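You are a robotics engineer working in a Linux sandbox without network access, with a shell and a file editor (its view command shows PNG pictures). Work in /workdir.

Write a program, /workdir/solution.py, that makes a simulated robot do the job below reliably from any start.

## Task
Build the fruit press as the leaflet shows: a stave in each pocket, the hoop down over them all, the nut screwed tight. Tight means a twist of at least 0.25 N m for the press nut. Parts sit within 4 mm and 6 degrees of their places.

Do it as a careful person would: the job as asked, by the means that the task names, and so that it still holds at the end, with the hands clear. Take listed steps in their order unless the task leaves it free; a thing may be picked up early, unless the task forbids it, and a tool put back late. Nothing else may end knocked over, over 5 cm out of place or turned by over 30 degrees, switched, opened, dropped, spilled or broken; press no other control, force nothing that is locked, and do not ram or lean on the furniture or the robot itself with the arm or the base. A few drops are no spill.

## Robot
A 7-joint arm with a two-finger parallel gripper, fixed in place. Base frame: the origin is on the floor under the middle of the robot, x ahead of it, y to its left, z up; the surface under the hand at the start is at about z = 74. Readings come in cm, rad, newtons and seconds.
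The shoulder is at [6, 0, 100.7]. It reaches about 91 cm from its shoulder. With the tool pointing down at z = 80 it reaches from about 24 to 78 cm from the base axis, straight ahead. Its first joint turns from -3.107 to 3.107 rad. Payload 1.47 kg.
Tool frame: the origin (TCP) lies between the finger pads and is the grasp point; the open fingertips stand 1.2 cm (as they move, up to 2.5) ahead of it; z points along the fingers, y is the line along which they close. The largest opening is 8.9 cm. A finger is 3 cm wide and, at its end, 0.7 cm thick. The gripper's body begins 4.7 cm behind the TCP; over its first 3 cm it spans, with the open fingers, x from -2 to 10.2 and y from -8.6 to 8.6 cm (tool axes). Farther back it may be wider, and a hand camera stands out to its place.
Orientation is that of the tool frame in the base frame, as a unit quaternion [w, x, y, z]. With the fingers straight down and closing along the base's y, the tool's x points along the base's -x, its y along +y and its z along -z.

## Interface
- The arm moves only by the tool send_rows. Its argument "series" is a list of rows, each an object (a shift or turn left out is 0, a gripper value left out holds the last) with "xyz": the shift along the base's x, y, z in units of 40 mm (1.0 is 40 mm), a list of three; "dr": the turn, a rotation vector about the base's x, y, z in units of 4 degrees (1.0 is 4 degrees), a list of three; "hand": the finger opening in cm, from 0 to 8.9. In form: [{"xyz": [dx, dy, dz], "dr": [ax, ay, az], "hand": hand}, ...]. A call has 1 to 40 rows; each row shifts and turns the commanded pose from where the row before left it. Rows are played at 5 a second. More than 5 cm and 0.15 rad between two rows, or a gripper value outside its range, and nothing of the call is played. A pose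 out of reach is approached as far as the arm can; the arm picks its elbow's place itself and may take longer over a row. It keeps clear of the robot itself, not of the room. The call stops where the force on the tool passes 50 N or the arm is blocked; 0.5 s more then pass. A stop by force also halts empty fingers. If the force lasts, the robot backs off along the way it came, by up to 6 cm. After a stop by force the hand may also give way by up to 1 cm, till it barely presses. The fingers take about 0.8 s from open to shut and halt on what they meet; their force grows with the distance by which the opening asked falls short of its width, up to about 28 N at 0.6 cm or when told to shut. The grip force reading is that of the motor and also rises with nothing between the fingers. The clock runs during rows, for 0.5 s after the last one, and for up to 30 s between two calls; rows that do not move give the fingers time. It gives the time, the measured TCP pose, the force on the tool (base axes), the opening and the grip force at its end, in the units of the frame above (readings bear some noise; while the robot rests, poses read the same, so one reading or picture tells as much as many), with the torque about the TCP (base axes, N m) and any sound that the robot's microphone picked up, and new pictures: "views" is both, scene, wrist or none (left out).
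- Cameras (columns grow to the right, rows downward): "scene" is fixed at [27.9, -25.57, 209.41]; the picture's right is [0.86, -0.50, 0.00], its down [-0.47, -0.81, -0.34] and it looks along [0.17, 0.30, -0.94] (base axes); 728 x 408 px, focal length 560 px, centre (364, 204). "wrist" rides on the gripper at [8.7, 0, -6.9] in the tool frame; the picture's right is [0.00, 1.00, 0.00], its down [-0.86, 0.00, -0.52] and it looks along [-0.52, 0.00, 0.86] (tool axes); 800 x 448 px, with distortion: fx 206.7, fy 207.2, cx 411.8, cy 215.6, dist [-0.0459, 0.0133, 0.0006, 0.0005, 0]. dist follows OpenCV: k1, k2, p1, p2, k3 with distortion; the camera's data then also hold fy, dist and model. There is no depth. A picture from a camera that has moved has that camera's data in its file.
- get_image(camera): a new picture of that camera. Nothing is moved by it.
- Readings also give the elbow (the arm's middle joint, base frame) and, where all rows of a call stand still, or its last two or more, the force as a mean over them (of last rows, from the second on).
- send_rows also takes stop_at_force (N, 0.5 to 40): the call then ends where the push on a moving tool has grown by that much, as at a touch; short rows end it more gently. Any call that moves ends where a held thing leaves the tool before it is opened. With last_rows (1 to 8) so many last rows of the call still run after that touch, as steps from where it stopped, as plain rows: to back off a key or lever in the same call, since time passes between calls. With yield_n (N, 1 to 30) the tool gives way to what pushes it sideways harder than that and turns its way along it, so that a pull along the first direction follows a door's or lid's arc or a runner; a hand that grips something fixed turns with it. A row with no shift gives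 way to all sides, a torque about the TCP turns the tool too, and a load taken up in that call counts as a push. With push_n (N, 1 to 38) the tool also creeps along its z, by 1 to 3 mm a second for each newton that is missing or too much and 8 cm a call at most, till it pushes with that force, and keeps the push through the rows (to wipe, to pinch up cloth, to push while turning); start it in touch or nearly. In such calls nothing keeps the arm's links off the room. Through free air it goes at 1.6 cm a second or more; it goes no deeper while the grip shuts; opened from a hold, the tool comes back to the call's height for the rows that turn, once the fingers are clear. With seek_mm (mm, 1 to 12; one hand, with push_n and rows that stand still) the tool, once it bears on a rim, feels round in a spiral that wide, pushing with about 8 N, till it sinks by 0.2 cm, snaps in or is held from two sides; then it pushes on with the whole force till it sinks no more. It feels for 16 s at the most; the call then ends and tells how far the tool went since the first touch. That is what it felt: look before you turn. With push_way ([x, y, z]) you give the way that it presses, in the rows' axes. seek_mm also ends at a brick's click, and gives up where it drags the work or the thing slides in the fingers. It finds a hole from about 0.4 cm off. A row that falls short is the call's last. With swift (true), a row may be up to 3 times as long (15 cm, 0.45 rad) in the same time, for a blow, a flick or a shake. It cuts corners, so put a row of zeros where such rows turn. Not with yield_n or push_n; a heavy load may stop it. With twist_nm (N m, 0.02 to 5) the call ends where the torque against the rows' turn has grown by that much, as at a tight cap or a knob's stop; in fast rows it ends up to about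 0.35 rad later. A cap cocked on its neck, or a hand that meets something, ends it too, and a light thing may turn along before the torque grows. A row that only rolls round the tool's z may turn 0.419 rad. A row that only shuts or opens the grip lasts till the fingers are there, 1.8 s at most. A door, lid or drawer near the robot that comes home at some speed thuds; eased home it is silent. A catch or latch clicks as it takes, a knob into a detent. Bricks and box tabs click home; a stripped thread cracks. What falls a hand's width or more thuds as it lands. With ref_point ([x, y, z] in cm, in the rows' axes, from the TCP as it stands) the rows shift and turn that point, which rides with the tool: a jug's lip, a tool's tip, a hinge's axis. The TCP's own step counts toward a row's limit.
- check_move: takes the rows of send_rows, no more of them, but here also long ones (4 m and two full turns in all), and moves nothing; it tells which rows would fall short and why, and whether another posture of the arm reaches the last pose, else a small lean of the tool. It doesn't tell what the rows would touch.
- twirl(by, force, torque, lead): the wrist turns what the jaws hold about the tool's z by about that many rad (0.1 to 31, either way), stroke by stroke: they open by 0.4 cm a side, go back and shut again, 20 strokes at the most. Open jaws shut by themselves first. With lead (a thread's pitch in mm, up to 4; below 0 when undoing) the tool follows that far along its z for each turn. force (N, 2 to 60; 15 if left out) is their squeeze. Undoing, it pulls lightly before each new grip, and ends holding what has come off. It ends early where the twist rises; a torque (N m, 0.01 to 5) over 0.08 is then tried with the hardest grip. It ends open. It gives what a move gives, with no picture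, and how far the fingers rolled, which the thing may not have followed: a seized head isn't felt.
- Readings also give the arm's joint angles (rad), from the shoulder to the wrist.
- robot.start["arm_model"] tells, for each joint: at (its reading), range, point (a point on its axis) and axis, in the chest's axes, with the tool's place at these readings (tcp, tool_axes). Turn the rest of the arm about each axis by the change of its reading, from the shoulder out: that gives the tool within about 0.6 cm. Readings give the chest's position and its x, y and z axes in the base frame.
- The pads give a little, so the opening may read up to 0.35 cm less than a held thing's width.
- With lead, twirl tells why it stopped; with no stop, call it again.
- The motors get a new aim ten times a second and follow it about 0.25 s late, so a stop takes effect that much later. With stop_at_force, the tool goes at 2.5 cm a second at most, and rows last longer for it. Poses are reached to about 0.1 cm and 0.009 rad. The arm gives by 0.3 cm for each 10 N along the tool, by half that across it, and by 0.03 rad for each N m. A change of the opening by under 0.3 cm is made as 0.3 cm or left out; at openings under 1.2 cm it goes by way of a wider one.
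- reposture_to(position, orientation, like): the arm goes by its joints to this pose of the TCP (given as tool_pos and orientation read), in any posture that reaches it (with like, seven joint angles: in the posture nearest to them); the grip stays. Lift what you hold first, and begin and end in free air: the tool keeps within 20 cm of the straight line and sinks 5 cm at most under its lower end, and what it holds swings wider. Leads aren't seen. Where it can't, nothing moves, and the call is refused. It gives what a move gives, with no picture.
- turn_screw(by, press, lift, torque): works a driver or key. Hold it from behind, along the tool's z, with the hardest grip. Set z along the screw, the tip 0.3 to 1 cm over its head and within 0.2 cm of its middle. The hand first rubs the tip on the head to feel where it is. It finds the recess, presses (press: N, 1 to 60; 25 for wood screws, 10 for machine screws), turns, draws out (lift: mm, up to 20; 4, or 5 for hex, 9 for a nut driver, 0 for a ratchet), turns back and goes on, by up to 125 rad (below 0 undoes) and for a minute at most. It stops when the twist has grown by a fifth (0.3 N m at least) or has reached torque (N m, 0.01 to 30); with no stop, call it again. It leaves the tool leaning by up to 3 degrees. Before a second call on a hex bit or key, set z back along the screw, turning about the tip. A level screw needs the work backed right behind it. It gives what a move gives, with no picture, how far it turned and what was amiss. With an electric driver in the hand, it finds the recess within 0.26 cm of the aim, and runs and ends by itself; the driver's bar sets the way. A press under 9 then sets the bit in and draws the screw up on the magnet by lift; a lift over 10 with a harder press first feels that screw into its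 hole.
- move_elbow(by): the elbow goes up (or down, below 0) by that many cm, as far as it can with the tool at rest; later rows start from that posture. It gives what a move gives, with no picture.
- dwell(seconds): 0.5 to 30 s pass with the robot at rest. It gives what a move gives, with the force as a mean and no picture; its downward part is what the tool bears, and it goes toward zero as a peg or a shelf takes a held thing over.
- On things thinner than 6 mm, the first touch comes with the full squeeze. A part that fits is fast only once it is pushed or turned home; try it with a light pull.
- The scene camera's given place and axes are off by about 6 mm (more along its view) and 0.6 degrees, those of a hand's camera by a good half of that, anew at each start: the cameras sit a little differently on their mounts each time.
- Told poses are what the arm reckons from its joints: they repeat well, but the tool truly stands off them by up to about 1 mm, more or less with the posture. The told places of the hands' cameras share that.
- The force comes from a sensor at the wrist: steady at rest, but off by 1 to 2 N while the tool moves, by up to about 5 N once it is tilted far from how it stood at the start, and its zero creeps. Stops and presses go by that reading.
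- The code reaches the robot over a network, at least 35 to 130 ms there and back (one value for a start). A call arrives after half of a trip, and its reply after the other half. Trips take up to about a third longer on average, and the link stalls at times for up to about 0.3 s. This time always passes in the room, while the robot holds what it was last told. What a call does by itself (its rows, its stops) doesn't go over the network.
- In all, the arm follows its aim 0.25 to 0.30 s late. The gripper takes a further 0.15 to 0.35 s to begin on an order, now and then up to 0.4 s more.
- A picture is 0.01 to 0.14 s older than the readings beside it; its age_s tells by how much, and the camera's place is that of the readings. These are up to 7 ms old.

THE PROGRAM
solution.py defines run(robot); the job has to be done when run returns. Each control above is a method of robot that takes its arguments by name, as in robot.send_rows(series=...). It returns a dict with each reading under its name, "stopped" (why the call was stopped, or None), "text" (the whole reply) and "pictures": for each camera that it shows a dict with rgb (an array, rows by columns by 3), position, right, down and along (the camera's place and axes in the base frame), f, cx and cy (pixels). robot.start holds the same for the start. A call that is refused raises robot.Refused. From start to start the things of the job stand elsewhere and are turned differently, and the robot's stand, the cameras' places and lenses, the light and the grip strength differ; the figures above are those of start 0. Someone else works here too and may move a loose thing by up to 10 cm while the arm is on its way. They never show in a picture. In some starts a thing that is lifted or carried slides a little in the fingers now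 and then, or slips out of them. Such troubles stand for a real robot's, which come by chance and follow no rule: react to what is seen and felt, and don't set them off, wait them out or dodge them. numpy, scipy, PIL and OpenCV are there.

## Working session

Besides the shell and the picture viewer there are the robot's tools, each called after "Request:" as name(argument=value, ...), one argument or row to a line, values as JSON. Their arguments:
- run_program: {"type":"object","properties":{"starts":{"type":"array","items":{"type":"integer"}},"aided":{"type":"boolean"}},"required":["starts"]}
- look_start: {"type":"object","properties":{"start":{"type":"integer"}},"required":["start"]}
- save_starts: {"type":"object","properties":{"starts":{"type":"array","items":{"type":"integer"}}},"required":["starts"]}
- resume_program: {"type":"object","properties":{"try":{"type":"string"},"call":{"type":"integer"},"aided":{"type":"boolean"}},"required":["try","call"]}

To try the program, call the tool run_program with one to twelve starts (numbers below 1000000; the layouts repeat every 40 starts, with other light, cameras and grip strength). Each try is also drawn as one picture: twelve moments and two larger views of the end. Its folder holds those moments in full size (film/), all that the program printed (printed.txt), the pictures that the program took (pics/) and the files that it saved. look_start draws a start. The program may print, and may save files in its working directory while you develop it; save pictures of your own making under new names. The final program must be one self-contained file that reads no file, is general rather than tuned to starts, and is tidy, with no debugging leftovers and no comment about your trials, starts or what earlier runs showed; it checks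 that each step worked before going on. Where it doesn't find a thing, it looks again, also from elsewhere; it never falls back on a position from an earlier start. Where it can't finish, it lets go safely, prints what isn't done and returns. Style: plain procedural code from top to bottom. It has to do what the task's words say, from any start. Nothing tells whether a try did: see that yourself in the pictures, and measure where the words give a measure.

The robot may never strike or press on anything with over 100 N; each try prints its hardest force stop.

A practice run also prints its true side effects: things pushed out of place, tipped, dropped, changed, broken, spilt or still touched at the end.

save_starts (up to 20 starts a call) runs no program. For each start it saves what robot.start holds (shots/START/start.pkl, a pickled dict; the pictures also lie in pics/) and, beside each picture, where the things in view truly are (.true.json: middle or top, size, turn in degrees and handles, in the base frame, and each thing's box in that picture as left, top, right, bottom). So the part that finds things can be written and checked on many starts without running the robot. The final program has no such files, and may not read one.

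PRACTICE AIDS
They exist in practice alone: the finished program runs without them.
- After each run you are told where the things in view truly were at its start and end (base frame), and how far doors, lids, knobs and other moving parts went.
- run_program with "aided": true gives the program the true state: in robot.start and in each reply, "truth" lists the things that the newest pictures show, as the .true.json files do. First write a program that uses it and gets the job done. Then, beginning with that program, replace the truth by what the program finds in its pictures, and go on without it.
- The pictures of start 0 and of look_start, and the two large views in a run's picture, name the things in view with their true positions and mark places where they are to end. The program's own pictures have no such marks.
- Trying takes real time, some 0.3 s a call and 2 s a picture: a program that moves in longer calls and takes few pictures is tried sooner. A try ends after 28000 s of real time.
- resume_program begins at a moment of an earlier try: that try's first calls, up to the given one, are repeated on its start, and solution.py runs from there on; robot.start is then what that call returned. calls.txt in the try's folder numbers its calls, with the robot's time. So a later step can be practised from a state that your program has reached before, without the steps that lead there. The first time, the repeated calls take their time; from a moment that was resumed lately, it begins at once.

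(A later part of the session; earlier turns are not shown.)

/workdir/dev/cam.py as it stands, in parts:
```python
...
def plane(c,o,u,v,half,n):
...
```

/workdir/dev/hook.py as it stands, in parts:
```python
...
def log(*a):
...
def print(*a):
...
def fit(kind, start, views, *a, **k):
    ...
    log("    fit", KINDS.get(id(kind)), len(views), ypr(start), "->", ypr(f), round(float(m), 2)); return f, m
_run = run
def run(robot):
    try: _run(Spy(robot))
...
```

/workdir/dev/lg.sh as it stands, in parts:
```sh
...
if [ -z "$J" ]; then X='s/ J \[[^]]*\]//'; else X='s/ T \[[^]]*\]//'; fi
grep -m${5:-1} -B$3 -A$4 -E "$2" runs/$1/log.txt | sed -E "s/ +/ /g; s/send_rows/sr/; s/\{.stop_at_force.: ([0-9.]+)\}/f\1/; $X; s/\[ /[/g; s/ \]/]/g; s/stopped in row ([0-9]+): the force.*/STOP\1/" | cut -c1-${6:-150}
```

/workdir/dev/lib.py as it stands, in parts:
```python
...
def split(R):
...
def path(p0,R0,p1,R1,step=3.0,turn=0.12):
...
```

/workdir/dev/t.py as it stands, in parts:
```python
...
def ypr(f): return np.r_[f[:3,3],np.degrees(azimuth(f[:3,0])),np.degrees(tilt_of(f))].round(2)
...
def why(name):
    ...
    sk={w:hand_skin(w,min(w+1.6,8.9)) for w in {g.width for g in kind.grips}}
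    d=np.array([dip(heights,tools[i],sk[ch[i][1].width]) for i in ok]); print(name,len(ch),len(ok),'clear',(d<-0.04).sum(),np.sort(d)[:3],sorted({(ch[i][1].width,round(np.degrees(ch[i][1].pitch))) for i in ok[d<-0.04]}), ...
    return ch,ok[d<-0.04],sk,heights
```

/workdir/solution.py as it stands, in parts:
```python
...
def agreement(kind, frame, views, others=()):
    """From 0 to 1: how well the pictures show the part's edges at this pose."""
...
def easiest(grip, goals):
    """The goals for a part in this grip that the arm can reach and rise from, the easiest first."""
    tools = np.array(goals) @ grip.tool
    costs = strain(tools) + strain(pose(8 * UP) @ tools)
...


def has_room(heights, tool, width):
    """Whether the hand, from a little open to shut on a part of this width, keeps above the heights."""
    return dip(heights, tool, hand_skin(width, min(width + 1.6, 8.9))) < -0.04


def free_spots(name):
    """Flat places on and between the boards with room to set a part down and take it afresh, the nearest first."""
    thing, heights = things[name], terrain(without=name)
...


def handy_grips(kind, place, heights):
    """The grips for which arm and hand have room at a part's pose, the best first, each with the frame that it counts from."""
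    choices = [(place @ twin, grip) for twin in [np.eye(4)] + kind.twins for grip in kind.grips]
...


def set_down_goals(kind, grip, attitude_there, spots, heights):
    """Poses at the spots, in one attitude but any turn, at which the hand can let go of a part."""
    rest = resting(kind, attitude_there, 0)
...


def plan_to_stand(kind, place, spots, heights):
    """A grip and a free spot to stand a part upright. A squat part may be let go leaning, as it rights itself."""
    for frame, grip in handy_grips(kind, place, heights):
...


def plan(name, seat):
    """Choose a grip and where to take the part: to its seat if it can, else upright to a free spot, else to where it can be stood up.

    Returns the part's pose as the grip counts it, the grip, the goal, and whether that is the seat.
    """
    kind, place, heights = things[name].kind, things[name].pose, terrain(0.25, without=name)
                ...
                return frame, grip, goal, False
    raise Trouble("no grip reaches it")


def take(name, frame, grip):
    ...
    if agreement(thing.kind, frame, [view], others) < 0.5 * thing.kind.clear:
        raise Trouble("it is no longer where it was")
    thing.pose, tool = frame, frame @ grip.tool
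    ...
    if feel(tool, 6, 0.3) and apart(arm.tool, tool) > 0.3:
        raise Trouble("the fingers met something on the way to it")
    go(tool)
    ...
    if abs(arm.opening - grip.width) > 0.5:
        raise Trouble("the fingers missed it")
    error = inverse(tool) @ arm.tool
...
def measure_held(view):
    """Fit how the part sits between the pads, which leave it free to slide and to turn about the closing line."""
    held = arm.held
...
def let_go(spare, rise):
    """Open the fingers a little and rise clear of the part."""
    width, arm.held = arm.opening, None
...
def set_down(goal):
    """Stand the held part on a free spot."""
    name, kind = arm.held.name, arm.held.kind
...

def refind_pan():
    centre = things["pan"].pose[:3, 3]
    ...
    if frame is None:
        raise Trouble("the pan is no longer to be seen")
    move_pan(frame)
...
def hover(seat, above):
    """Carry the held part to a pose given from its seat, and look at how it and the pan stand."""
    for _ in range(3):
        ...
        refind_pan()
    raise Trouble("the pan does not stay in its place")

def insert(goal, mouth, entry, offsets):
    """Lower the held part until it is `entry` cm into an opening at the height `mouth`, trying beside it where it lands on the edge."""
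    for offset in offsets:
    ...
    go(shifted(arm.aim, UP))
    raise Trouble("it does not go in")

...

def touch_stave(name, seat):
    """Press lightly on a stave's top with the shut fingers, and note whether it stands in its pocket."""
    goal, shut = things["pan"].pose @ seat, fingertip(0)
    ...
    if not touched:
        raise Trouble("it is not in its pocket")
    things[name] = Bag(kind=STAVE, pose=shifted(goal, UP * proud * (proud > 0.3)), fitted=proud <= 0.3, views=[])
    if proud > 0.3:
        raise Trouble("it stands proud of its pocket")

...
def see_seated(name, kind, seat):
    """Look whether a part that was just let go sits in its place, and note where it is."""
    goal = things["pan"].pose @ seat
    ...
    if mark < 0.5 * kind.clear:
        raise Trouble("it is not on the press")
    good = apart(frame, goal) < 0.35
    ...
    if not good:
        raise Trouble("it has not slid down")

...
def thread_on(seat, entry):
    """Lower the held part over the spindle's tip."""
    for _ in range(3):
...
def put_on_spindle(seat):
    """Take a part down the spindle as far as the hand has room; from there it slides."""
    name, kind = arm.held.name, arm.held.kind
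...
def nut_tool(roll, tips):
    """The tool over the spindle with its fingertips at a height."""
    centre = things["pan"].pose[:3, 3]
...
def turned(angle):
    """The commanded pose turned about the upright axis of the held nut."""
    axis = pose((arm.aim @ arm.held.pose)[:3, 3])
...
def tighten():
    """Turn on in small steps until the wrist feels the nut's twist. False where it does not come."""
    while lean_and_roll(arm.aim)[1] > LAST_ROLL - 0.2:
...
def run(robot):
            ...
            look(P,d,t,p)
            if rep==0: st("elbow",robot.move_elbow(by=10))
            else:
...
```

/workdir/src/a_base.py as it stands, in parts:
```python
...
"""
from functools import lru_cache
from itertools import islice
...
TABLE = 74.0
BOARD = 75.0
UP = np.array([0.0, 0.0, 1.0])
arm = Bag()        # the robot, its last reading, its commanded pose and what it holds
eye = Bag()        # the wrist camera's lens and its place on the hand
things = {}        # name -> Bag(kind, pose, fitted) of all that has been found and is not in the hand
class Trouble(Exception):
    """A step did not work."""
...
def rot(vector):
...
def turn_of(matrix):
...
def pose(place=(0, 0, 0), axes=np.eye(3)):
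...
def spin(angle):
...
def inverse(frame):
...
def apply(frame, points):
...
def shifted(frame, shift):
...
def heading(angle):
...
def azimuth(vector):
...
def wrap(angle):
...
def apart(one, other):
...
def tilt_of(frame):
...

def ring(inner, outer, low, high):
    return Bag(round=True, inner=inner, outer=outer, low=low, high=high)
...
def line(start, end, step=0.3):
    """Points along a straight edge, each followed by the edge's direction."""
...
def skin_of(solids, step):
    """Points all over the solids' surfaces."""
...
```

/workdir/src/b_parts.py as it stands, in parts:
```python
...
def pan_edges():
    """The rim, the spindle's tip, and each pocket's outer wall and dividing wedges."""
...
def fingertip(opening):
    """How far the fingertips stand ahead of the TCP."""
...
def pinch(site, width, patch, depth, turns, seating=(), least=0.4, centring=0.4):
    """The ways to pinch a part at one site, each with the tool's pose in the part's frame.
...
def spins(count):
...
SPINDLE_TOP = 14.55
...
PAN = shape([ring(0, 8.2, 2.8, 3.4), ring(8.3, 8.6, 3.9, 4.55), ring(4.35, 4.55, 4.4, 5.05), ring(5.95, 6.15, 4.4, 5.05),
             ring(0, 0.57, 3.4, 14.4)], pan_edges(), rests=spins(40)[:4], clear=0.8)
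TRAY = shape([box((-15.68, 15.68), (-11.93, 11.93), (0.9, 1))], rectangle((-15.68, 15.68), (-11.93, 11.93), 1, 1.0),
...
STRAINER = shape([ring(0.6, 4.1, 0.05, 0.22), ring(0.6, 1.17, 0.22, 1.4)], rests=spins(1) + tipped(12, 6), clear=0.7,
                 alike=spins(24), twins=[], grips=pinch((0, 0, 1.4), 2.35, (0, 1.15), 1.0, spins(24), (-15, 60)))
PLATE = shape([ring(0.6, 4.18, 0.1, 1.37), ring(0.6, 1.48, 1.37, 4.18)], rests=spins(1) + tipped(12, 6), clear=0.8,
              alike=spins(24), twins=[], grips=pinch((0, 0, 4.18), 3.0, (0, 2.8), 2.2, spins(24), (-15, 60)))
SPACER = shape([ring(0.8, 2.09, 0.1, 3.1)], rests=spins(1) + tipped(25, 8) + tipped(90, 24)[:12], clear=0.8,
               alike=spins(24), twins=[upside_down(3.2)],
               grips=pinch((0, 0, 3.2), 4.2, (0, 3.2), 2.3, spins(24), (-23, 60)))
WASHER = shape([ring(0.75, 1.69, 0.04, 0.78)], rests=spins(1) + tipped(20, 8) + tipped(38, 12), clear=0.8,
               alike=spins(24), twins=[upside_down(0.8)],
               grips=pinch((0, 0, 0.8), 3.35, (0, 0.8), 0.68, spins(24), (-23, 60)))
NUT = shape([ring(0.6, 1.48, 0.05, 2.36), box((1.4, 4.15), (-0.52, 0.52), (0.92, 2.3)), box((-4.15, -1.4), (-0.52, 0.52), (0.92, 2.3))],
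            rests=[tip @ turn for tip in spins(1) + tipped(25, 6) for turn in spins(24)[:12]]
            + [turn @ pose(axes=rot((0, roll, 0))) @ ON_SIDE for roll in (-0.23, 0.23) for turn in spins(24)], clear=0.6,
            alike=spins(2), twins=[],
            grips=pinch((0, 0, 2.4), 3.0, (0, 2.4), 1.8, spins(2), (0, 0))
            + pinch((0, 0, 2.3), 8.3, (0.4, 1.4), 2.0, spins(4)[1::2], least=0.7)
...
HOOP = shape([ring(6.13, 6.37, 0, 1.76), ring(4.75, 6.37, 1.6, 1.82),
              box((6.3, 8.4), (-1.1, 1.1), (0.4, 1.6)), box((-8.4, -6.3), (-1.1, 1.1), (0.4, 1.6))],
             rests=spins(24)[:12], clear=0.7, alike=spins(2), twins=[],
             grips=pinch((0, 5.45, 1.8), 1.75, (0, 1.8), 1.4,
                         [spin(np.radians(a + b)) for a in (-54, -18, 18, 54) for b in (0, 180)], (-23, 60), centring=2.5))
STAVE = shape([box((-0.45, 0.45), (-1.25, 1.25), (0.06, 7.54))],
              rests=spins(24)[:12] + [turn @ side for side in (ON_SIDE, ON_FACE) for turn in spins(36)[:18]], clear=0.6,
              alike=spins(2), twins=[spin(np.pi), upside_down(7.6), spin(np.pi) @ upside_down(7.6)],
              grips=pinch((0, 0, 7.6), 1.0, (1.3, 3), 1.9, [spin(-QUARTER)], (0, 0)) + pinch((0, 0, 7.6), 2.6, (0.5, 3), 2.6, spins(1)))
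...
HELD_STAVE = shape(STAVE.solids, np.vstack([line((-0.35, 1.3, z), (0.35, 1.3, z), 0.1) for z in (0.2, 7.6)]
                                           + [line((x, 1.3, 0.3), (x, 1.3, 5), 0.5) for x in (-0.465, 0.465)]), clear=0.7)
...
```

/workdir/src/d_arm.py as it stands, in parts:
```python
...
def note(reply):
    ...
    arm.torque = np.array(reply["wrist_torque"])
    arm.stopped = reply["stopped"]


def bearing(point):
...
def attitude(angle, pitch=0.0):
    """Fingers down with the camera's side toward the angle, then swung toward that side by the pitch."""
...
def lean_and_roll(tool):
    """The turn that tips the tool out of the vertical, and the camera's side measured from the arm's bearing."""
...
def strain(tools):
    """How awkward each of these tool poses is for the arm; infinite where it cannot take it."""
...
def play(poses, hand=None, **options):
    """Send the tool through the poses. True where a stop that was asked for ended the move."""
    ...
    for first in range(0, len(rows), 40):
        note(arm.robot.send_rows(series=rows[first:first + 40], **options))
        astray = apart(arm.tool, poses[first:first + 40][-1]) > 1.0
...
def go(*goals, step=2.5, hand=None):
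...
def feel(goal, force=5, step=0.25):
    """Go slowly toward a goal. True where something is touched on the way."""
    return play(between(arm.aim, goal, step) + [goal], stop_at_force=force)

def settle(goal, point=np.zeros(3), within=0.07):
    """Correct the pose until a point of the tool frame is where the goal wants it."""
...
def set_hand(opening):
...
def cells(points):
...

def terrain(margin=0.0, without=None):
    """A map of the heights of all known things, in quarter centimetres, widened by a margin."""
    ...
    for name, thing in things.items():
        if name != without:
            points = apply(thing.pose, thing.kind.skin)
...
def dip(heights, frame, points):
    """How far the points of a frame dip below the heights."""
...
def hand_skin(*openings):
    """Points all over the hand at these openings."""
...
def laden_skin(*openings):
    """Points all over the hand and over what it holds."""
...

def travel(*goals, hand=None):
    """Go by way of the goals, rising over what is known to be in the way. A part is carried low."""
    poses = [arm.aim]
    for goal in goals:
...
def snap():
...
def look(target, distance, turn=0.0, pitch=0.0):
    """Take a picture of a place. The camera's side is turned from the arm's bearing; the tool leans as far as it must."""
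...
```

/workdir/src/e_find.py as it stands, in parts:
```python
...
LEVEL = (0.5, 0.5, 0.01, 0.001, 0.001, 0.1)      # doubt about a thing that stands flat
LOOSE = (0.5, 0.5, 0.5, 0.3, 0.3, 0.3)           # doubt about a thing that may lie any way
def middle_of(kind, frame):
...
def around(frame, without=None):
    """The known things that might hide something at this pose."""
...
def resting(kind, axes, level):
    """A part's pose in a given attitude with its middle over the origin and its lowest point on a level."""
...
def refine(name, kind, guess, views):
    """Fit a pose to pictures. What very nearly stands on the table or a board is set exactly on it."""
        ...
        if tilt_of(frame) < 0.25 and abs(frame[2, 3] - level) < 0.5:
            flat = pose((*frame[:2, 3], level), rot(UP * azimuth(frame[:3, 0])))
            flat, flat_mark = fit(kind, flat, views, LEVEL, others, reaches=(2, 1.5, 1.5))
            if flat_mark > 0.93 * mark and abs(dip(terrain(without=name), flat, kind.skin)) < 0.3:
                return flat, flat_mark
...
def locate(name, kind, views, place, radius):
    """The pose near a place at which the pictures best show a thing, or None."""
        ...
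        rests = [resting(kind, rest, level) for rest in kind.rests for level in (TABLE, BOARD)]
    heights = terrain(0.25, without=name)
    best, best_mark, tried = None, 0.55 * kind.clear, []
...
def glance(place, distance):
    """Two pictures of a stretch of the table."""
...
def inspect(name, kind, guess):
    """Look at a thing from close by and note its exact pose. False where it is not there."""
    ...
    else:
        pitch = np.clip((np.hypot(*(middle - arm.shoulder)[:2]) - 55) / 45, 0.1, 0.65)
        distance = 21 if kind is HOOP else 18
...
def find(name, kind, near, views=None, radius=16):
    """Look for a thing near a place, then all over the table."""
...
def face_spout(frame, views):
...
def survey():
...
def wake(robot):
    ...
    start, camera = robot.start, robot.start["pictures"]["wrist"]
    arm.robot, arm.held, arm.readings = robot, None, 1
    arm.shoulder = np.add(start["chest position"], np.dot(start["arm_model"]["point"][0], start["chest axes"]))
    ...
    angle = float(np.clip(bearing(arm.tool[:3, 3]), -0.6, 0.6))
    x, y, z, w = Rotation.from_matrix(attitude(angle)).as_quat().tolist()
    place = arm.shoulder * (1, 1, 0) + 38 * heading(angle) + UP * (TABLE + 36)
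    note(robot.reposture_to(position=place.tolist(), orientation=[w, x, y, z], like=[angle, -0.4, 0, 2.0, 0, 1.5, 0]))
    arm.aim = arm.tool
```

```bash
cd /workdir; cp -r src /tmp/src_ctx4; python3 - <<'E'
import re
def sub(f,a,b,n=1):
    s=open(f).read(); assert s.count(a)>=1,(f,a); 
    if n==1: assert s.count(a)==1,(f,a,s.count(a))
    open(f,'w').write(s.replace(a,b))
B,D,E_,F,Z='src/b_parts.py','src/d_arm.py','src/e_find.py','src/f_handle.py','src/z_run.py'
sub(B,"""pan_edges(), rests=spins(40)[:4], clear=0.8)""","""pan_edges(), rests=spins(40)[:4], clear=0.8,
            twins=[], grips=pinch((0, 0, 14.4), 1.1, (0, 4), 3.5, spins(24), least=1.0))""")
sub(D,"""    arm.stopped = reply["stopped"]

""","""    arm.joints = reply["joint angles"]
    arm.stopped = reply["stopped"]


def call(control, **arguments):
    try:
        note(getattr(arm.robot, control)(**arguments))
    except arm.robot.Refused as refusal:
        raise Trouble(str(refusal)) from None


def reach_of(point):
    return np.hypot(*(point - arm.shoulder)[:2])

""")
sub(D,"note(arm.robot.send_rows(series=rows[first:first + 40], **options))","""call("send_rows", series=rows[first:first + 40], **options)""")
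sub(D,"def terrain(margin=0.0, without=None):","def terrain(margin=0.0, without=()):")
sub(D,"if name != without:","if name not in without:")
sub(D,'''def travel(*goals, hand=None):
    """Go by way of the goals, rising over what is known to be in the way. A part is carried low."""
''','''def reposture(tool):
    """Go by the joints to a pose, with the elbow up and the arm in one plane."""
    x, y, z, w = Rotation.from_matrix(tool[:3, :3]).as_quat().tolist()
    like = [float(bearing(tool[:3, 3])), 0, 0, 2, 0, 1.2, -float(lean_and_roll(tool)[1])]
    call("reposture_to", position=tool[:3, 3].tolist(), orientation=[w, x, y, z], like=like)
    arm.aim, arm.readings = arm.tool, 1


def untwist():
    """Take out the twist that the upper arm gathers on its way, before a joint runs into its stop."""
    if abs(arm.joints[2]) > 0.5:
        call("move_elbow", by=10)
        arm.aim, arm.readings = arm.tool, 1
    if abs(arm.joints[2]) > (1.2 if arm.held else 0.7):
        feel(shifted(arm.aim, UP * max(0, dip(terrain(5), arm.aim, laden_skin(arm.opening)) + 5.5)), 10, 0.5)
        reposture(arm.aim)


def travel(*goals, hand=None):
    """Go by way of the goals, rising over what is known to be in the way. A part is carried low."""
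    untwist()
''')
sub(E_,"terrain(without=name)","terrain(without=[name])")
sub(E_,"terrain(0.25, without=name)","terrain(0.25, without=[name])")
sub(E_,"np.hypot(*(middle - arm.shoulder)[:2])","reach_of(middle)")
sub(E_,'''    x, y, z, w = Rotation.from_matrix(attitude(angle)).as_quat().tolist()
    place = arm.shoulder * (1, 1, 0) + 38 * heading(angle) + UP * (TABLE + 36)
    note(robot.reposture_to(position=place.tolist(), orientation=[w, x, y, z], like=[angle, -0.4, 0, 2.0, 0, 1.5, 0]))
    arm.aim = arm.tool
''','''    reposture(pose(arm.shoulder * (1, 1, 0) + 38 * heading(angle) + UP * (TABLE + 36), attitude(angle)))
''')
sub(E_,"arm.robot, arm.held, arm.readings = robot, None, 1","arm.robot, arm.held, arm.readings, arm.failed_grips = robot, None, 1, []")
E
sed -n 1,20p src/f_handle.py >/dev/null
cat > src/f_handle.py <<'E'

# ---------------------------------------------------------------- taking a part

def easiest(grip, goals):
    """The goals for a part in this grip that the arm can reach and rise from, the easiest first."""
    tools = np.reshape(goals, (-1, 4, 4)) @ grip.tool
    costs = strain(tools) + strain(pose(7 * UP) @ tools)
    return [goals[index] for index in np.argsort(costs) if costs[index] < np.inf]


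def has_room(heights, tool, width):
    """Whether the hand, from a little open to shut on a part of this width, keeps above the heights."""
    return dip(heights, tool, hand_skin(width, min(width + 1.6, 8.9))) < -0.04


def known_table():
    """The outline around both boards: there is surely table under it."""
    boards = np.vstack([apply(things[board].pose, things[board].kind.edges[:, :3]) for board in ("rack", "tray")])
    return cv2.convexHull(boards[:, :2].astype(np.float32))


def free_spots(kind, near, heights):
    """Flat places on and between the boards with room to set a part down and take it afresh, the nearest first."""
    footprint = skin_of([ring(0, max(np.hypot(*kind.skin.T[:2]).max() + 0.7, 3), 0, 0.1)], 0.5)
    places = [arm.shoulder * (1, 1, 0) + reach * heading(angle) for reach in np.arange(36, 71, 1.5) for angle in np.arange(-1.8, 1.8, 0.03)]
    table, spots = known_table(), []
    for place in sorted(places, key=lambda place: np.linalg.norm(place - near)):
        if cv2.pointPolygonTest(table, place[:2].tolist(), True) > 3 and all(np.hypot(*(place - spot)[:2]) > 4 for spot in spots):
            under = heights[cells(footprint + place)]
            if np.ptp(under) < 0.3 and under.max() < BOARD + 0.3:
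                spots.append(place + UP * under.max())
    return spots[:14]


def handy_grips(kind, place, heights):
    """The grips for which arm and hand have room at a part's pose, the best first, each with the frame that it counts from."""
    choices = [(place @ twin, grip) for twin in [np.eye(4)] + kind.twins for grip in kind.grips]
    tools = np.array([frame @ grip.tool for frame, grip in choices])
    costs = (strain(tools) + strain(tools @ pose(-7 * UP))) / 2 + [grip.cost for _, grip in choices]
    costs += sum(1.0 / (1 + np.linalg.norm(tools - failed, axis=(1, 2))) for failed in arm.failed_grips)
    for index in np.argsort(costs)[:np.isfinite(costs).sum()]:
        if has_room(heights, tools[index], choices[index][1].width):
            yield choices[index]


def set_down_goals(kind, grip, attitude_there, spots, heights):
    """Poses at the spots, in one attitude but any turn, at which the hand can let go of a part."""
    rest = resting(kind, attitude_there, 0)
    goals = easiest(grip, [pose(spot) @ turn @ rest for spot in spots for turn in spins(12)])
    return [goal for goal in goals[:60] if has_room(heights, goal @ grip.tool, grip.width)]


def plan_to_stand(kind, place, spots, heights):
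    """A grip and a free spot to stand a part upright. A squat part may be let go leaning, as it rights itself."""
    for frame, grip in handy_grips(kind, place, heights):
        ease = np.clip(grip.pitch, -0.35, 0.35) if kind in (NUT, SPACER) and abs(grip.pitch) > 0.8 else 0
        if grip.tool[2, 2] < 0.1 and abs(grip.tool[2, 1]) < 0.1:
            for goal in set_down_goals(kind, grip, pose(axes=rot(-ease * grip.tool[:3, 1])), spots, heights):
                return frame, grip, goal, False


def plan(name, seat):
    """Choose a grip and where to take the part: to its seat if it can, else upright to a free spot, else to where it can be stood up.

    Returns the part's pose as the grip counts it, the grip, the goal, and whether that is the seat.
    """
    kind, place, heights = things[name].kind, things[name].pose, terrain(0.25, without=[name])
    for frame, grip in handy_grips(kind, place, heights):
        if grip.seats:
            for goal in easiest(grip, [things["pan"].pose @ seat @ turn for turn in kind.alike]):
                return frame, grip, goal, True
    spots = free_spots(kind, place[:3, 3], heights)
    choice = plan_to_stand(kind, place, spots, heights)
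    if choice:
        return choice
    for frame, grip in islice(handy_grips(kind, place, heights), 3):
        goals = set_down_goals(kind, grip, pose(axes=frame[:3, :3]), spots, heights)
        for goal in sorted(goals, key=lambda goal: goal[:3, 2] @ heading(bearing(goal[:3, 3])))[:8]:
            if plan_to_stand(kind, goal, spots, heights):
                return frame, grip, goal, False
    raise Trouble("no grip reaches it")


def grasp(name, frame, grip):
    """Shut the fingers on a thing, after a last look at it."""
    thing = things[name]
    travel(frame @ grip.tool @ pose(-7 * UP), hand=min(grip.width + 1.6, 8.9))
    view, others = snap(), around(frame, name)
    if abs(frame[2, 2]) > 0.9999:
        frame, _ = fit(thing.kind, frame, [view], (*LEVEL[:5], 0.004), others, reaches=(5, 4, 3, 2, 1.5))
    else:
        frame, _ = fit(thing.kind, frame, thing.views + [view], LOOSE, others, reaches=(3, 2, 1.5, 1.5))
    if agreement(thing.kind, frame, [view], others) < 0.5 * thing.kind.clear:
        raise Trouble("it is no longer where it was")
    thing.pose, tool = frame, frame @ grip.tool
    arm.failed_grips.append(tool)
    go(tool @ pose(-3 * UP))
    if feel(tool, 6, 0.3) and apart(arm.tool, tool) > 0.3:
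        raise Trouble("the fingers met something on the way to it")
    go(tool)
    settle(tool)
    set_hand(0)
    if abs(arm.opening - grip.width) > 0.5:
        raise Trouble("the fingers missed it")
    error = inverse(tool) @ arm.tool
    in_hand = inverse(grip.tool @ pose(error[:3, 3] * (1, 0, 1), rot(turn_of(error) * (0, 1, 0))))
    arm.held = Bag(name=name, kind=thing.kind, pose=in_hand, width=arm.opening)


def take(name, frame, grip):
    """Pick a part up."""
    grasp(name, frame, grip)
    del things[name]
    go(shifted(arm.aim, UP * (2.2 if arm.held.kind is STAVE else 1.2)), step=0.7)
    arm.failed_grips.pop()


def tool_for(goal):
    return goal @ inverse(arm.held.pose)


def held_height():
    return (arm.tool @ arm.held.pose)[2, 3]


def measure_held(view):
    """Fit how the part sits between the pads, which leave it free to slide and to turn about the closing line."""
    held = arm.held
    pads = view.tool @ pose((0, 0, fingertip(held.width) - 0.8))
    kind, doubt = held.kind, (0.3, 0.05, 0.3, 0.02, 0.05, 0.08 if held.kind is HOOP else 0.02)
    if kind is STAVE:
        kind, doubt = HELD_STAVE, (0.2, 0.03, 0.15, 0.01, 0.02, 0.003)
    start = view.tool @ held.pose
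    frame, mark = fit(kind, start, [view], doubt, around(start), reaches=(5, 4, 3, 2), about=pads)
    if mark < 0.8 * kind.clear:
        for slide in np.ndindex(3, 3, 3):
            x, z, pitch = (np.array(slide) - 1) * (0.4, 0.4, 0.12)
            moved = pads @ pose((x, 0, z), rot((0, pitch, 0))) @ inverse(pads) @ start
            other, other_mark = fit(kind, moved, [view], doubt, around(start), reaches=(6, 4, 3, 2, 2), about=pads)
            if other_mark > mark + 0.05:
                frame, mark = other, other_mark
    held.pose = inverse(view.tool) @ frame


def let_go(spare, rise):
    """Open the fingers a little and rise clear of the part."""
    width, arm.held = arm.opening, None
    set_hand(min(width + spare, 8.9))
    go(shifted(arm.aim, rise * UP), step=1.0)


def set_down(goal):
    """Stand the held part on a free spot."""
    name, kind = arm.held.name, arm.held.kind
    travel(tool_for(shifted(goal, 1.5 * UP)))
    go(tool_for(shifted(goal, 0.7 * UP)))
    feel(tool_for(shifted(goal, -0.4 * UP)), 3, 0.1)
    things[name] = Bag(kind=kind, pose=goal if tilt_of(goal) > 0.4 else levelled(goal, goal[2, 3]), fitted=False, views=[])
    let_go(1.6, 3)


def put_aside():
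    """Set the held part down on the nearest free spot, much as it hangs."""
    held, heights = arm.held, terrain(0.25)
    frame, grip = arm.tool @ held.pose, Bag(tool=inverse(held.pose), width=round(held.width, 1))
    attitude_there = np.eye(4) if tilt_of(frame) < 0.6 else pose(axes=frame[:3, :3])
    goals = set_down_goals(held.kind, grip, attitude_there, free_spots(held.kind, frame[:3, 3], heights), heights)
    if not goals:
        raise Trouble("there is no room to set it down")
    set_down(goals[0])


# ---------------------------------------------------------------- keeping track of the pan

def press():
    """The names of the pan and of all that sits in it."""
    return ["pan"] + [name for name, thing in things.items() if thing.fitted]


def move_pan(frame):
    change = levelled(frame, TABLE) @ inverse(things["pan"].pose)
    for name in press():
        things[name].pose = change @ things[name].pose


def pan_is_there(view):
    pan = things["pan"].pose
    frame, mark = fit(PAN, pan, [view], (0.1, 0.1, 0.005, 0.0005, 0.0005, 0.01), around(pan, "pan"), reaches=(4, 3, 2, 1.5))
    if mark > 0.55 * PAN.clear:
        move_pan(frame)
    return mark > 0.55 * PAN.clear


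def refind_pan():
    centre = things["pan"].pose[:3, 3]
    views = glance(centre + 4 * UP, 36)
    frame, _ = refine("pan", PAN, things["pan"].pose, views)
    if agreement(PAN, frame, views, around(frame, "pan")) < 0.6 * PAN.clear:
        frame = locate("pan", PAN, views, centre, 16)
    if frame is None:
        raise Trouble("the pan is no longer to be seen")
    move_pan(frame)
    views = [look(frame[:3, 3] + 4 * UP, 28, turn, 0.3) for turn in (-1.5, 0, 1.5)]
    move_pan(face_spout(fit(PAN, frame, views, LEVEL, around(frame, "pan"))[0], views))


def pan_is_handy():
    """Whether upright fingers reach all the pan's pockets."""
    return 33 < reach_of(things["pan"].pose[:3, 3]) < 63.4


def fetch_pan():
    """Carry the pan by its spindle, just off the table, to the nearest free place where it is handy."""
    refind_pan()
    centre, heights, table = things["pan"].pose[:3, 3], terrain(without=press()), known_table()
    footprint = skin_of([ring(0, 9.7, 0, 0.1)], 0.5)
    places = [centre + length * heading(angle) for length in np.arange(1, 20, 0.5) for angle in np.arange(0, 6.28, 0.1)]
    places = [place for place in places if 37 < reach_of(place) < 62.8 and heights[cells(footprint + place)].max() < TABLE + 0.5]
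    choice = next(handy_grips(PAN, things["pan"].pose, terrain(0.25, without=["pan"])), None)
    if not places or not choice:
        raise Trouble("the pan cannot be brought within reach")
    place = min(places, key=lambda place: np.linalg.norm(place - centre) + max(0, 4 - cv2.pointPolygonTest(table, place[:2].tolist(), True)))
    lift = max(heights[cells(footprint + spot)].max() for spot in np.linspace(centre, place, 10)) - TABLE + 1.2
    grasp("pan", *choice)
    start = arm.aim
    try:
        go(shifted(start, lift * UP), step=0.4)
        feel(shifted(start, place - centre + lift * UP), 10, 0.5)
    finally:
        go(shifted(arm.aim, UP * (start[2, 3] - arm.aim[2, 3])), step=0.2)
        move_pan(shifted(things["pan"].pose, arm.aim[:3, 3] - start[:3, 3]))
        let_go(1.6, 5)
    refind_pan()


# ---------------------------------------------------------------- putting a part in its place

def way_round(start, end):
    """Waypoints for a stave that keep it outside the pan on its way to the end, as far as the arm's reach allows."""
    centre = things["pan"].pose[:3, 3] * (1, 1, 0)
    (first, distance), (last, radius) = ((azimuth(each[:3, 3] - centre), np.hypot(*(each[:3, 3] - centre)[:2])) for each in (start, end))
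    sweep = wrap(last - first)
    sweep = np.sign(sweep) * max(0, abs(sweep) - np.arccos(min(1, radius / distance)))
    way = []
    for angle in last - np.linspace(sweep, 0, int(abs(sweep) / 0.5) + 2):
        places = [centre + UP * end[2, 3] + length * heading(angle) for length in np.linspace(radius, 5.2, 12)]
        way.append(pose(next((place for place in places if 27 < reach_of(place) < 68.7), places[-1]), end[:3, :3]))
    return way[:-1] + [shifted(way[-1], UP * max(0, dip(terrain(1.0), way[-1], STAVE.skin) + 0.7))]


def hover(seat, above):
    """Carry the held part to a pose given from its seat, and look at how it and the pan stand."""
    for _ in range(3):
        if not pan_is_handy():
            raise Trouble("the pan has been moved out of reach")
        goal = things["pan"].pose @ above @ seat
        way = way_round(arm.tool @ arm.held.pose, goal) if arm.held.kind is STAVE else [goal]
        travel(*[tool_for(each) for each in way])
        view = snap()
        if pan_is_there(view):
            measure_held(view)
            return
        refind_pan()
    raise Trouble("the pan does not stay in its place")


def insert(goal, mouth, entry, offsets, force):
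    """Lower the held part until it is `entry` cm into an opening at the height `mouth`, trying beside it where it lands on the edge."""
    for offset in offsets:
        aim = shifted(goal, offset + UP * (mouth - goal[2, 3]))
        above = tool_for(shifted(aim, 0.45 * UP))
        go(shifted(arm.aim, UP * max(0, above[2, 3] - arm.aim[2, 3])), above, step=1.5)
        settle(above, arm.held.pose[:3, 3])
        feel(tool_for(shifted(aim, -UP * (entry + 0.3))), force, 0.12)
        if held_height() < mouth - entry:
            return
    go(shifted(arm.aim, UP))
    raise Trouble("it does not go in")


def lower(height, force):
    """Slide the entered part on down to a height, as far as it goes with a light push."""
    for _ in range(2):
        if not feel(shifted(arm.aim, UP * (height - held_height())), force, 0.25) or held_height() < height + 0.3:
            return


def spiral(step):
    return [np.zeros(3)] + [turns * step * heading(2 * np.pi * k / count) for turns, count in ((1, 6), (2, 10)) for k in range(count)]


def touch_stave(name, seat):
    """Press lightly on a stave's top with the shut fingers, and note whether it stands in its pocket."""
    goal, shut = things["pan"].pose @ seat, fingertip(0)
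    top = pose(goal[:3, 3] + UP * (7.6 + shut), arm.aim[:3, :3])
    go(shifted(top, 1.9 * UP), hand=0)
    play([arm.aim])
    touched = feel(shifted(top, -0.5 * UP), 4, 0.25)
    if touched and arm.tool[2, 3] > top[2, 3] + 0.25:
        feel(shifted(top, -0.5 * UP), 12, 0.15)
    proud = arm.tool[2, 3] - top[2, 3]
    go(shifted(top, 2.5 * UP))
    if not touched:
        raise Trouble("it is not in its pocket")
    things[name] = Bag(kind=STAVE, pose=shifted(goal, UP * proud * (proud > 0.3)), fitted=proud <= 0.3, views=[])
    if proud > 0.3:
        raise Trouble("it stands proud of its pocket")


def put_stave(seat):
    """Bring a stave in from outside the ring, between its neighbours, and down into its pocket."""
    name, outward = arm.held.name, seat[:3, 3] * (1, 1, 0) / 5.2
    hover(seat, pose(5.3 * outward + 2.4 * UP))
    goal = things["pan"].pose @ seat
    outward = things["pan"].pose[:3, :3] @ outward
    along, offset = np.cross(UP, outward), (arm.tool @ arm.held.pose - goal)[:3, 3]
    over = shifted(goal, UP * max(offset[2], 2.4))
    go(tool_for(shifted(over, offset @ outward * outward)), tool_for(over), step=1.2)
    if offset[2] > 3.5 and feel(tool_for(shifted(goal, 2.4 * UP)), 6, 0.4):
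        raise Trouble("it does not pass between its neighbours")
    insert(goal, goal[2, 3] + 1.7, 0.4, [a * along + b * outward for b in (0, 0.2, -0.2) for a in (0, 0.14, -0.14, 0.28, -0.28)], 10)
    lower(goal[2, 3] + 0.05, 10)
    let_go(0.6, 3.8)
    touch_stave(name, seat)


def see_seated(name, kind, seat):
    """Look whether a part that was just let go sits in its place, and note where it is."""
    goal = things["pan"].pose @ seat
    view, others = snap(), around(goal)
    doubt = (0.08, 0.08, 0.5, 0.02, 0.02, 0.1)
    fits = [fit(kind, shifted(goal, UP * lift), [view], doubt, others) for lift in np.arange(0, SPINDLE_TOP - seat[2, 3], 0.6)]
    frame, mark = max(fits, key=lambda entry: entry[1] + 0.05 * (apart(entry[0], goal) < 0.6))
    if mark < 0.5 * kind.clear:
        raise Trouble("it is not on the press")
    good = apart(frame, goal) < 0.25 + 0.025 * apart(goal, view.tool @ eye.mount)
    things[name] = Bag(kind=kind, pose=goal if good else frame, fitted=good, views=[])
    if not good:
        raise Trouble("it has not slid down")


def put_hoop(seat):
    hover(seat, pose(UP * (SPINDLE_TOP + 0.9 - seat[2, 3])))
    goal = things["pan"].pose @ seat
    go(tool_for(shifted(goal, UP * (held_height() - goal[2, 3]))))
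    insert(goal, goal[2, 3] + 1.6, 0.6, spiral(0.2), 4)
    lower(goal[2, 3], 5)
    let_go(1.0, 5)
    see_seated("hoop", HOOP, seat)


def thread_on(seat, entry):
    """Lower the held part over the spindle's tip."""
    for _ in range(3):
        hover(seat, pose(UP * (SPINDLE_TOP + 0.9 - seat[2, 3])))
        insert(things["pan"].pose @ seat, TABLE + SPINDLE_TOP, entry, spiral(0.15), 5)
        if pan_is_there(snap()):
            return
        go(shifted(arm.aim, 2 * UP))
    raise Trouble("the pan does not stay in its place")


def put_on_spindle(seat):
    """Take a part down the spindle as far as the hand has room; from there it slides."""
    name, kind = arm.held.name, arm.held.kind
    thread_on(seat, 0.8)
    goal = things["pan"].pose @ seat
    room = dip(terrain(), tool_for(goal), hand_skin(round(arm.opening, 1), round(arm.opening + 0.9, 1)))
    lower(goal[2, 3] + max(0.05, min(room + 0.3, SPINDLE_TOP - seat[2, 3] - 1)), 7)
    let_go(0.9, 5)
    see_seated(name, kind, seat)


# ---------------------------------------------------------------- screwing the nut down

NUT_SEAT = TABLE + 13.0     # the height of the nut's underside when it bears on the washer
LAST_ROLL = -1.7            # the wrist's roll at the end of a stroke
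TIGHT = 0.55                # N m: the twist asked for, with a margin


def nut_tool(roll, tips):
    """The tool over the spindle with its fingertips at a height."""
    centre = things["pan"].pose[:3, 3]
    return pose((*centre[:2], tips + fingertip(3.0)), attitude(bearing(centre) + roll))


def turned(angle):
    """The commanded pose turned about the upright axis of the held nut."""
    axis = pose((arm.aim @ arm.held.pose)[:3, 3])
    return axis @ spin(angle) @ inverse(axis) @ arm.aim


def stroke(last_roll=LAST_ROLL):
    """Turn the nut until the wrist has this roll, pressing lightly. True where the twist has begun to rise."""
    sweep = last_roll - lean_and_roll(arm.aim)[1]
    return play([turned(angle) for angle in np.linspace(0, sweep, int(abs(sweep) / 0.14) + 2)[1:]], push_n=5, twist_nm=0.2)


def start_nut(seat):
    thread_on(seat, 0.3)
    stroke()


def see_nut():
    """Let go of the nut and look from above how it stands on the spindle. None where it is not there."""
    arm.held = None
    set_hand(4.3)
    go(nut_tool(lean_and_roll(arm.aim)[1], TABLE + SPINDLE_TOP + 2.8))
    view, top = snap(), things["pan"].pose @ pose((0, 0, SPINDLE_TOP - 1))
    guesses = [shifted(top @ turn, UP * lift) for turn in spins(36)[:18] for lift in (-0.4, 0.2)]
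    guess = max(guesses, key=lambda frame: agreement(NUT, frame, [view]))
    nut, mark = fit(NUT, guess, [view], (0.05, 0.05, 0.5, 0.01, 0.01, 0.2))
    return nut if mark > 0.5 * NUT.clear else None


def regrip(nut):
    """Turn the wrist back and grip the nut's hub across its wings."""
    roll = LAST_ROLL + 0.8 + (azimuth(nut[:3, 0]) - bearing(nut[:3, 3]) - LAST_ROLL - 0.8) % np.pi
    tool = nut_tool(roll, TABLE + SPINDLE_TOP - 0.8)
    go(shifted(tool, 3.6 * UP))
    if feel(tool, 6, 0.4) and apart(arm.tool, tool) > 0.5:
        raise Trouble("the fingers met its wings")
    settle(tool)
    set_hand(0)
    if abs(arm.opening - 3.0) > 0.4:
        raise Trouble("the fingers missed it")
    arm.held = Bag(name="nut", kind=NUT, pose=inverse(arm.tool) @ pose(nut[:3, 3], rot(UP * azimuth(tool[:3, 0]))), width=arm.opening)


def tighten():
    """Turn on in small steps until the wrist feels the nut's twist. False where it does not come."""
    while lean_and_roll(arm.aim)[1] > LAST_ROLL - 0.2:
        play([turned(-0.05)] * 3)
        if arm.torque[2] > TIGHT:
            return True
    return False


def screw_down():
    """Turn the nut, stroke by stroke, until it is tight on the washer. False where it has come off the spindle."""
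    tight = False
    for _ in range(40):
        try:
            nut = see_nut()
            if nut is None:
                refind_pan()
                travel(nut_tool(0, TABLE + SPINDLE_TOP + 2.8))
                nut = see_nut()
            if nut is None:
                return False
            down = nut[2, 3] < NUT_SEAT + 0.4
            if tight and down:
                return True
            tight = False
            regrip(nut)
            if stroke():
                if down:
                    tight = tighten()
                else:
                    stroke(2.2)
        except Trouble as trouble:
            print(f"nut: {trouble}")
    raise Trouble("the nut does not screw down")
E
cat > src/z_run.py <<'E'

# ---------------------------------------------------------------- the job

def next_stave():
    """The loose stave nearest to the pan; where none is known, one that has still to be found."""
    loose = [name for name, thing in things.items() if thing.kind is STAVE and not thing.fitted]
    if loose:
        return min(loose, key=lambda name: apart(things[name].pose, things["pan"].pose))
    return next(name for name in (f"stave {number}" for number in range(10)) if name not in things)


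def withdraw():
    """After a mishap, open fingers that hold nothing a little, and rise."""
    with suppress(Trouble):
        if not arm.held:
            set_hand(min(arm.opening + 1.0, 8.9))
            go(shifted(arm.aim, 6 * UP), step=1.0)


def install(name, kind, seat, put):
    """Bring one part to its seat (a pose in the pan's frame), starting over after a mishap."""
    last_seen, sure, misses = things["pan"].pose[:3, 3], True, 0
    arm.failed_grips = []
    for _ in range(12):
        try:
            if arm.held and (misses > 1 or not pan_is_handy()):
                put_aside()
            if not arm.held:
                if not pan_is_handy():
                    fetch_pan()
                if name in things:
                    last_seen = middle_of(kind, things[name].pose)
                if not (name in things and ((sure and things[name].views) or inspect(name, kind, things[name].pose))):
                    find(name, kind, last_seen)
                frame, grip, goal, to_seat = plan(name, seat)
                place, misses = inverse(things["pan"].pose) @ goal, 0 if to_seat else 2
                take(name, frame, grip)
                if not to_seat:
                    set_down(goal)
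                    continue
            put(place)
            return
        except Trouble as trouble:
            print(f"{name}: {trouble}")
            last_seen, sure, misses = arm.tool[:3, 3], False, misses + 1
            withdraw()
    raise Trouble(f"the {name} is not in its place")


def fit_nut():
    for _ in range(3):
        pan = things["pan"].pose
        install("nut", NUT, spin(bearing(pan[:3, 3]) + 1.5 - azimuth(pan[:3, 0])) @ pose((0, 0, NUT_SEAT - TABLE)), start_nut)
        if screw_down():
            return
        print("nut: it has come off the spindle")
    raise Trouble("the nut does not stay on the spindle")


def run(robot):
    try:
        wake(robot)
        survey()
        install("strainer", STRAINER, pose((0, 0, 3.4)), put_on_spindle)
        install("plate", PLATE, pose((0, 0, 4.8)), put_on_spindle)
        for turn in spins(10):
            install(next_stave(), STAVE, turn @ pose((5.2, 0, 3.4)), put_stave)
        install("hoop", HOOP, pose((0, 0, 9.4)), put_hoop)
        install("spacer", SPACER, pose((0, 0, 9.0)), put_on_spindle)
        install("washer", WASHER, pose((0, 0, 12.2)), put_on_spindle)
        fit_nut()
        print("The press is built.")
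    except Trouble as trouble:
        print(f"Not done: {trouble}")
        with suppress(Trouble):
            if arm.held:
                put_aside()
    withdraw()
E
python3 - <<'E'
def sub(f,a,b):
    s=open(f).read(); assert s.count(a)==1,(f,a,s.count(a)); open(f,'w').write(s.replace(a,b))
sub('/workdir/src/a_base.py',"from functools import","from contextlib import suppress\nfrom functools import")
sub('/workdir/src/a_base.py','''def ring(inner''','''def levelled(frame, height):
    """The pose stood upright at a height."""
    return pose((*frame[:2, 3], height), rot(UP * azimuth(frame[:3, 0])))


def ring(inner''')
sub('/workdir/src/e_find.py','''            flat = pose((*frame[:2, 3], level), rot(UP * azimuth(frame[:3, 0])))
            flat, flat_mark = fit(kind, flat, views''','''            flat, flat_mark = fit(kind, levelled(frame, level), views''')
sub('/workdir/dev/t.py',"without=name","without=[name]")
sub('/workdir/dev/t.py',"len(free_spots(name))","len(free_spots(kind,thing.pose[:3,3],heights))")
E
cat > dev/rep.py <<'E'
# rep.py rundirs: short report of each try
import sys,re,os
for d in sys.argv[1:]:
    L=open(d+'/log.txt').read().split('\n'); P=open(d+'/printed.txt').read().strip().split('\n')
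    seq=''; cur=None; j3=0; ne=nr=0
    for l in L:
        m=re.search(r'STEP (\w+) ?(.*)',l)
        if m:
            cur=m.group(1)
            if cur=='install': seq+=' '+m.group(2).replace('stave ','')[:3]+':'
            elif cur in ('set_down','fetch_pan','refind_pan','find','put_aside'): seq+='{%s}'%cur[:4]
            continue
        m=re.search(r'J \[([^\]]*)\]',l)
        if m: j3=max(j3,abs(float(m.group(1).split()[2])))
        ne+='move_elbow' in l; nr+='reposture_to' in l
        if 'stop_at_force' in l:
            st='stopped' in l
            if cur=='insert': seq+='x' if st else 'i'
            elif cur=='lower': seq+='S' if st else 'L'
            elif cur=='touch_stave' and "12}" in l: seq+='!'
        elif "push_n" in l: seq+='T' if 'stopped' in l else 't'
        if 'PRINT' in l: seq+='[P%s]'%l[1:].split()[0]
        elif 'heard' in l: seq+='<%s>'%l.split('heard')[1].strip(': ')[:8]
    print('==',os.path.basename(d),seq,f'| j3 {j3} elb {ne} rep {nr}'); print('   '+' | '.join(P)[:600])
E
python3 - <<'E'
s=open('/workdir/dev/hook.py').read()
s=s.replace("_run = run\n",'''def _trace(n):
    f = globals()[n]
    def g(*a, **k):
        log("STEP", n, a[0] if a and isinstance(a[0], str) else ""); return f(*a, **k)
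    globals()[n] = g
for _n in "install insert lower touch_stave set_down put_aside fetch_pan refind_pan find inspect grasp hover let_go see_seated regrip see_nut untwist".split():
    if _n != "untwist": _trace(_n)
_plan = plan
def plan(name, seat):
    r = _plan(name, seat); log("PLAN", name, ypr(r[0]), "w", r[1].width, "pitch", round(np.degrees(r[1].pitch)), "goal", ypr(r[2]), r[3]); return r
_run = run
''')
open('/workdir/dev/hook.py','w').write(s)
E
dev/build.sh; python3 -m pyflakes solution.py 2>/dev/null | head; time python3 -c "
exec(open('dev/t.py').read()); print(len(PAN.grips))"
```

```text
23904
real	0m2.020s
user	0m2.035s
sys	0m0.085s
```

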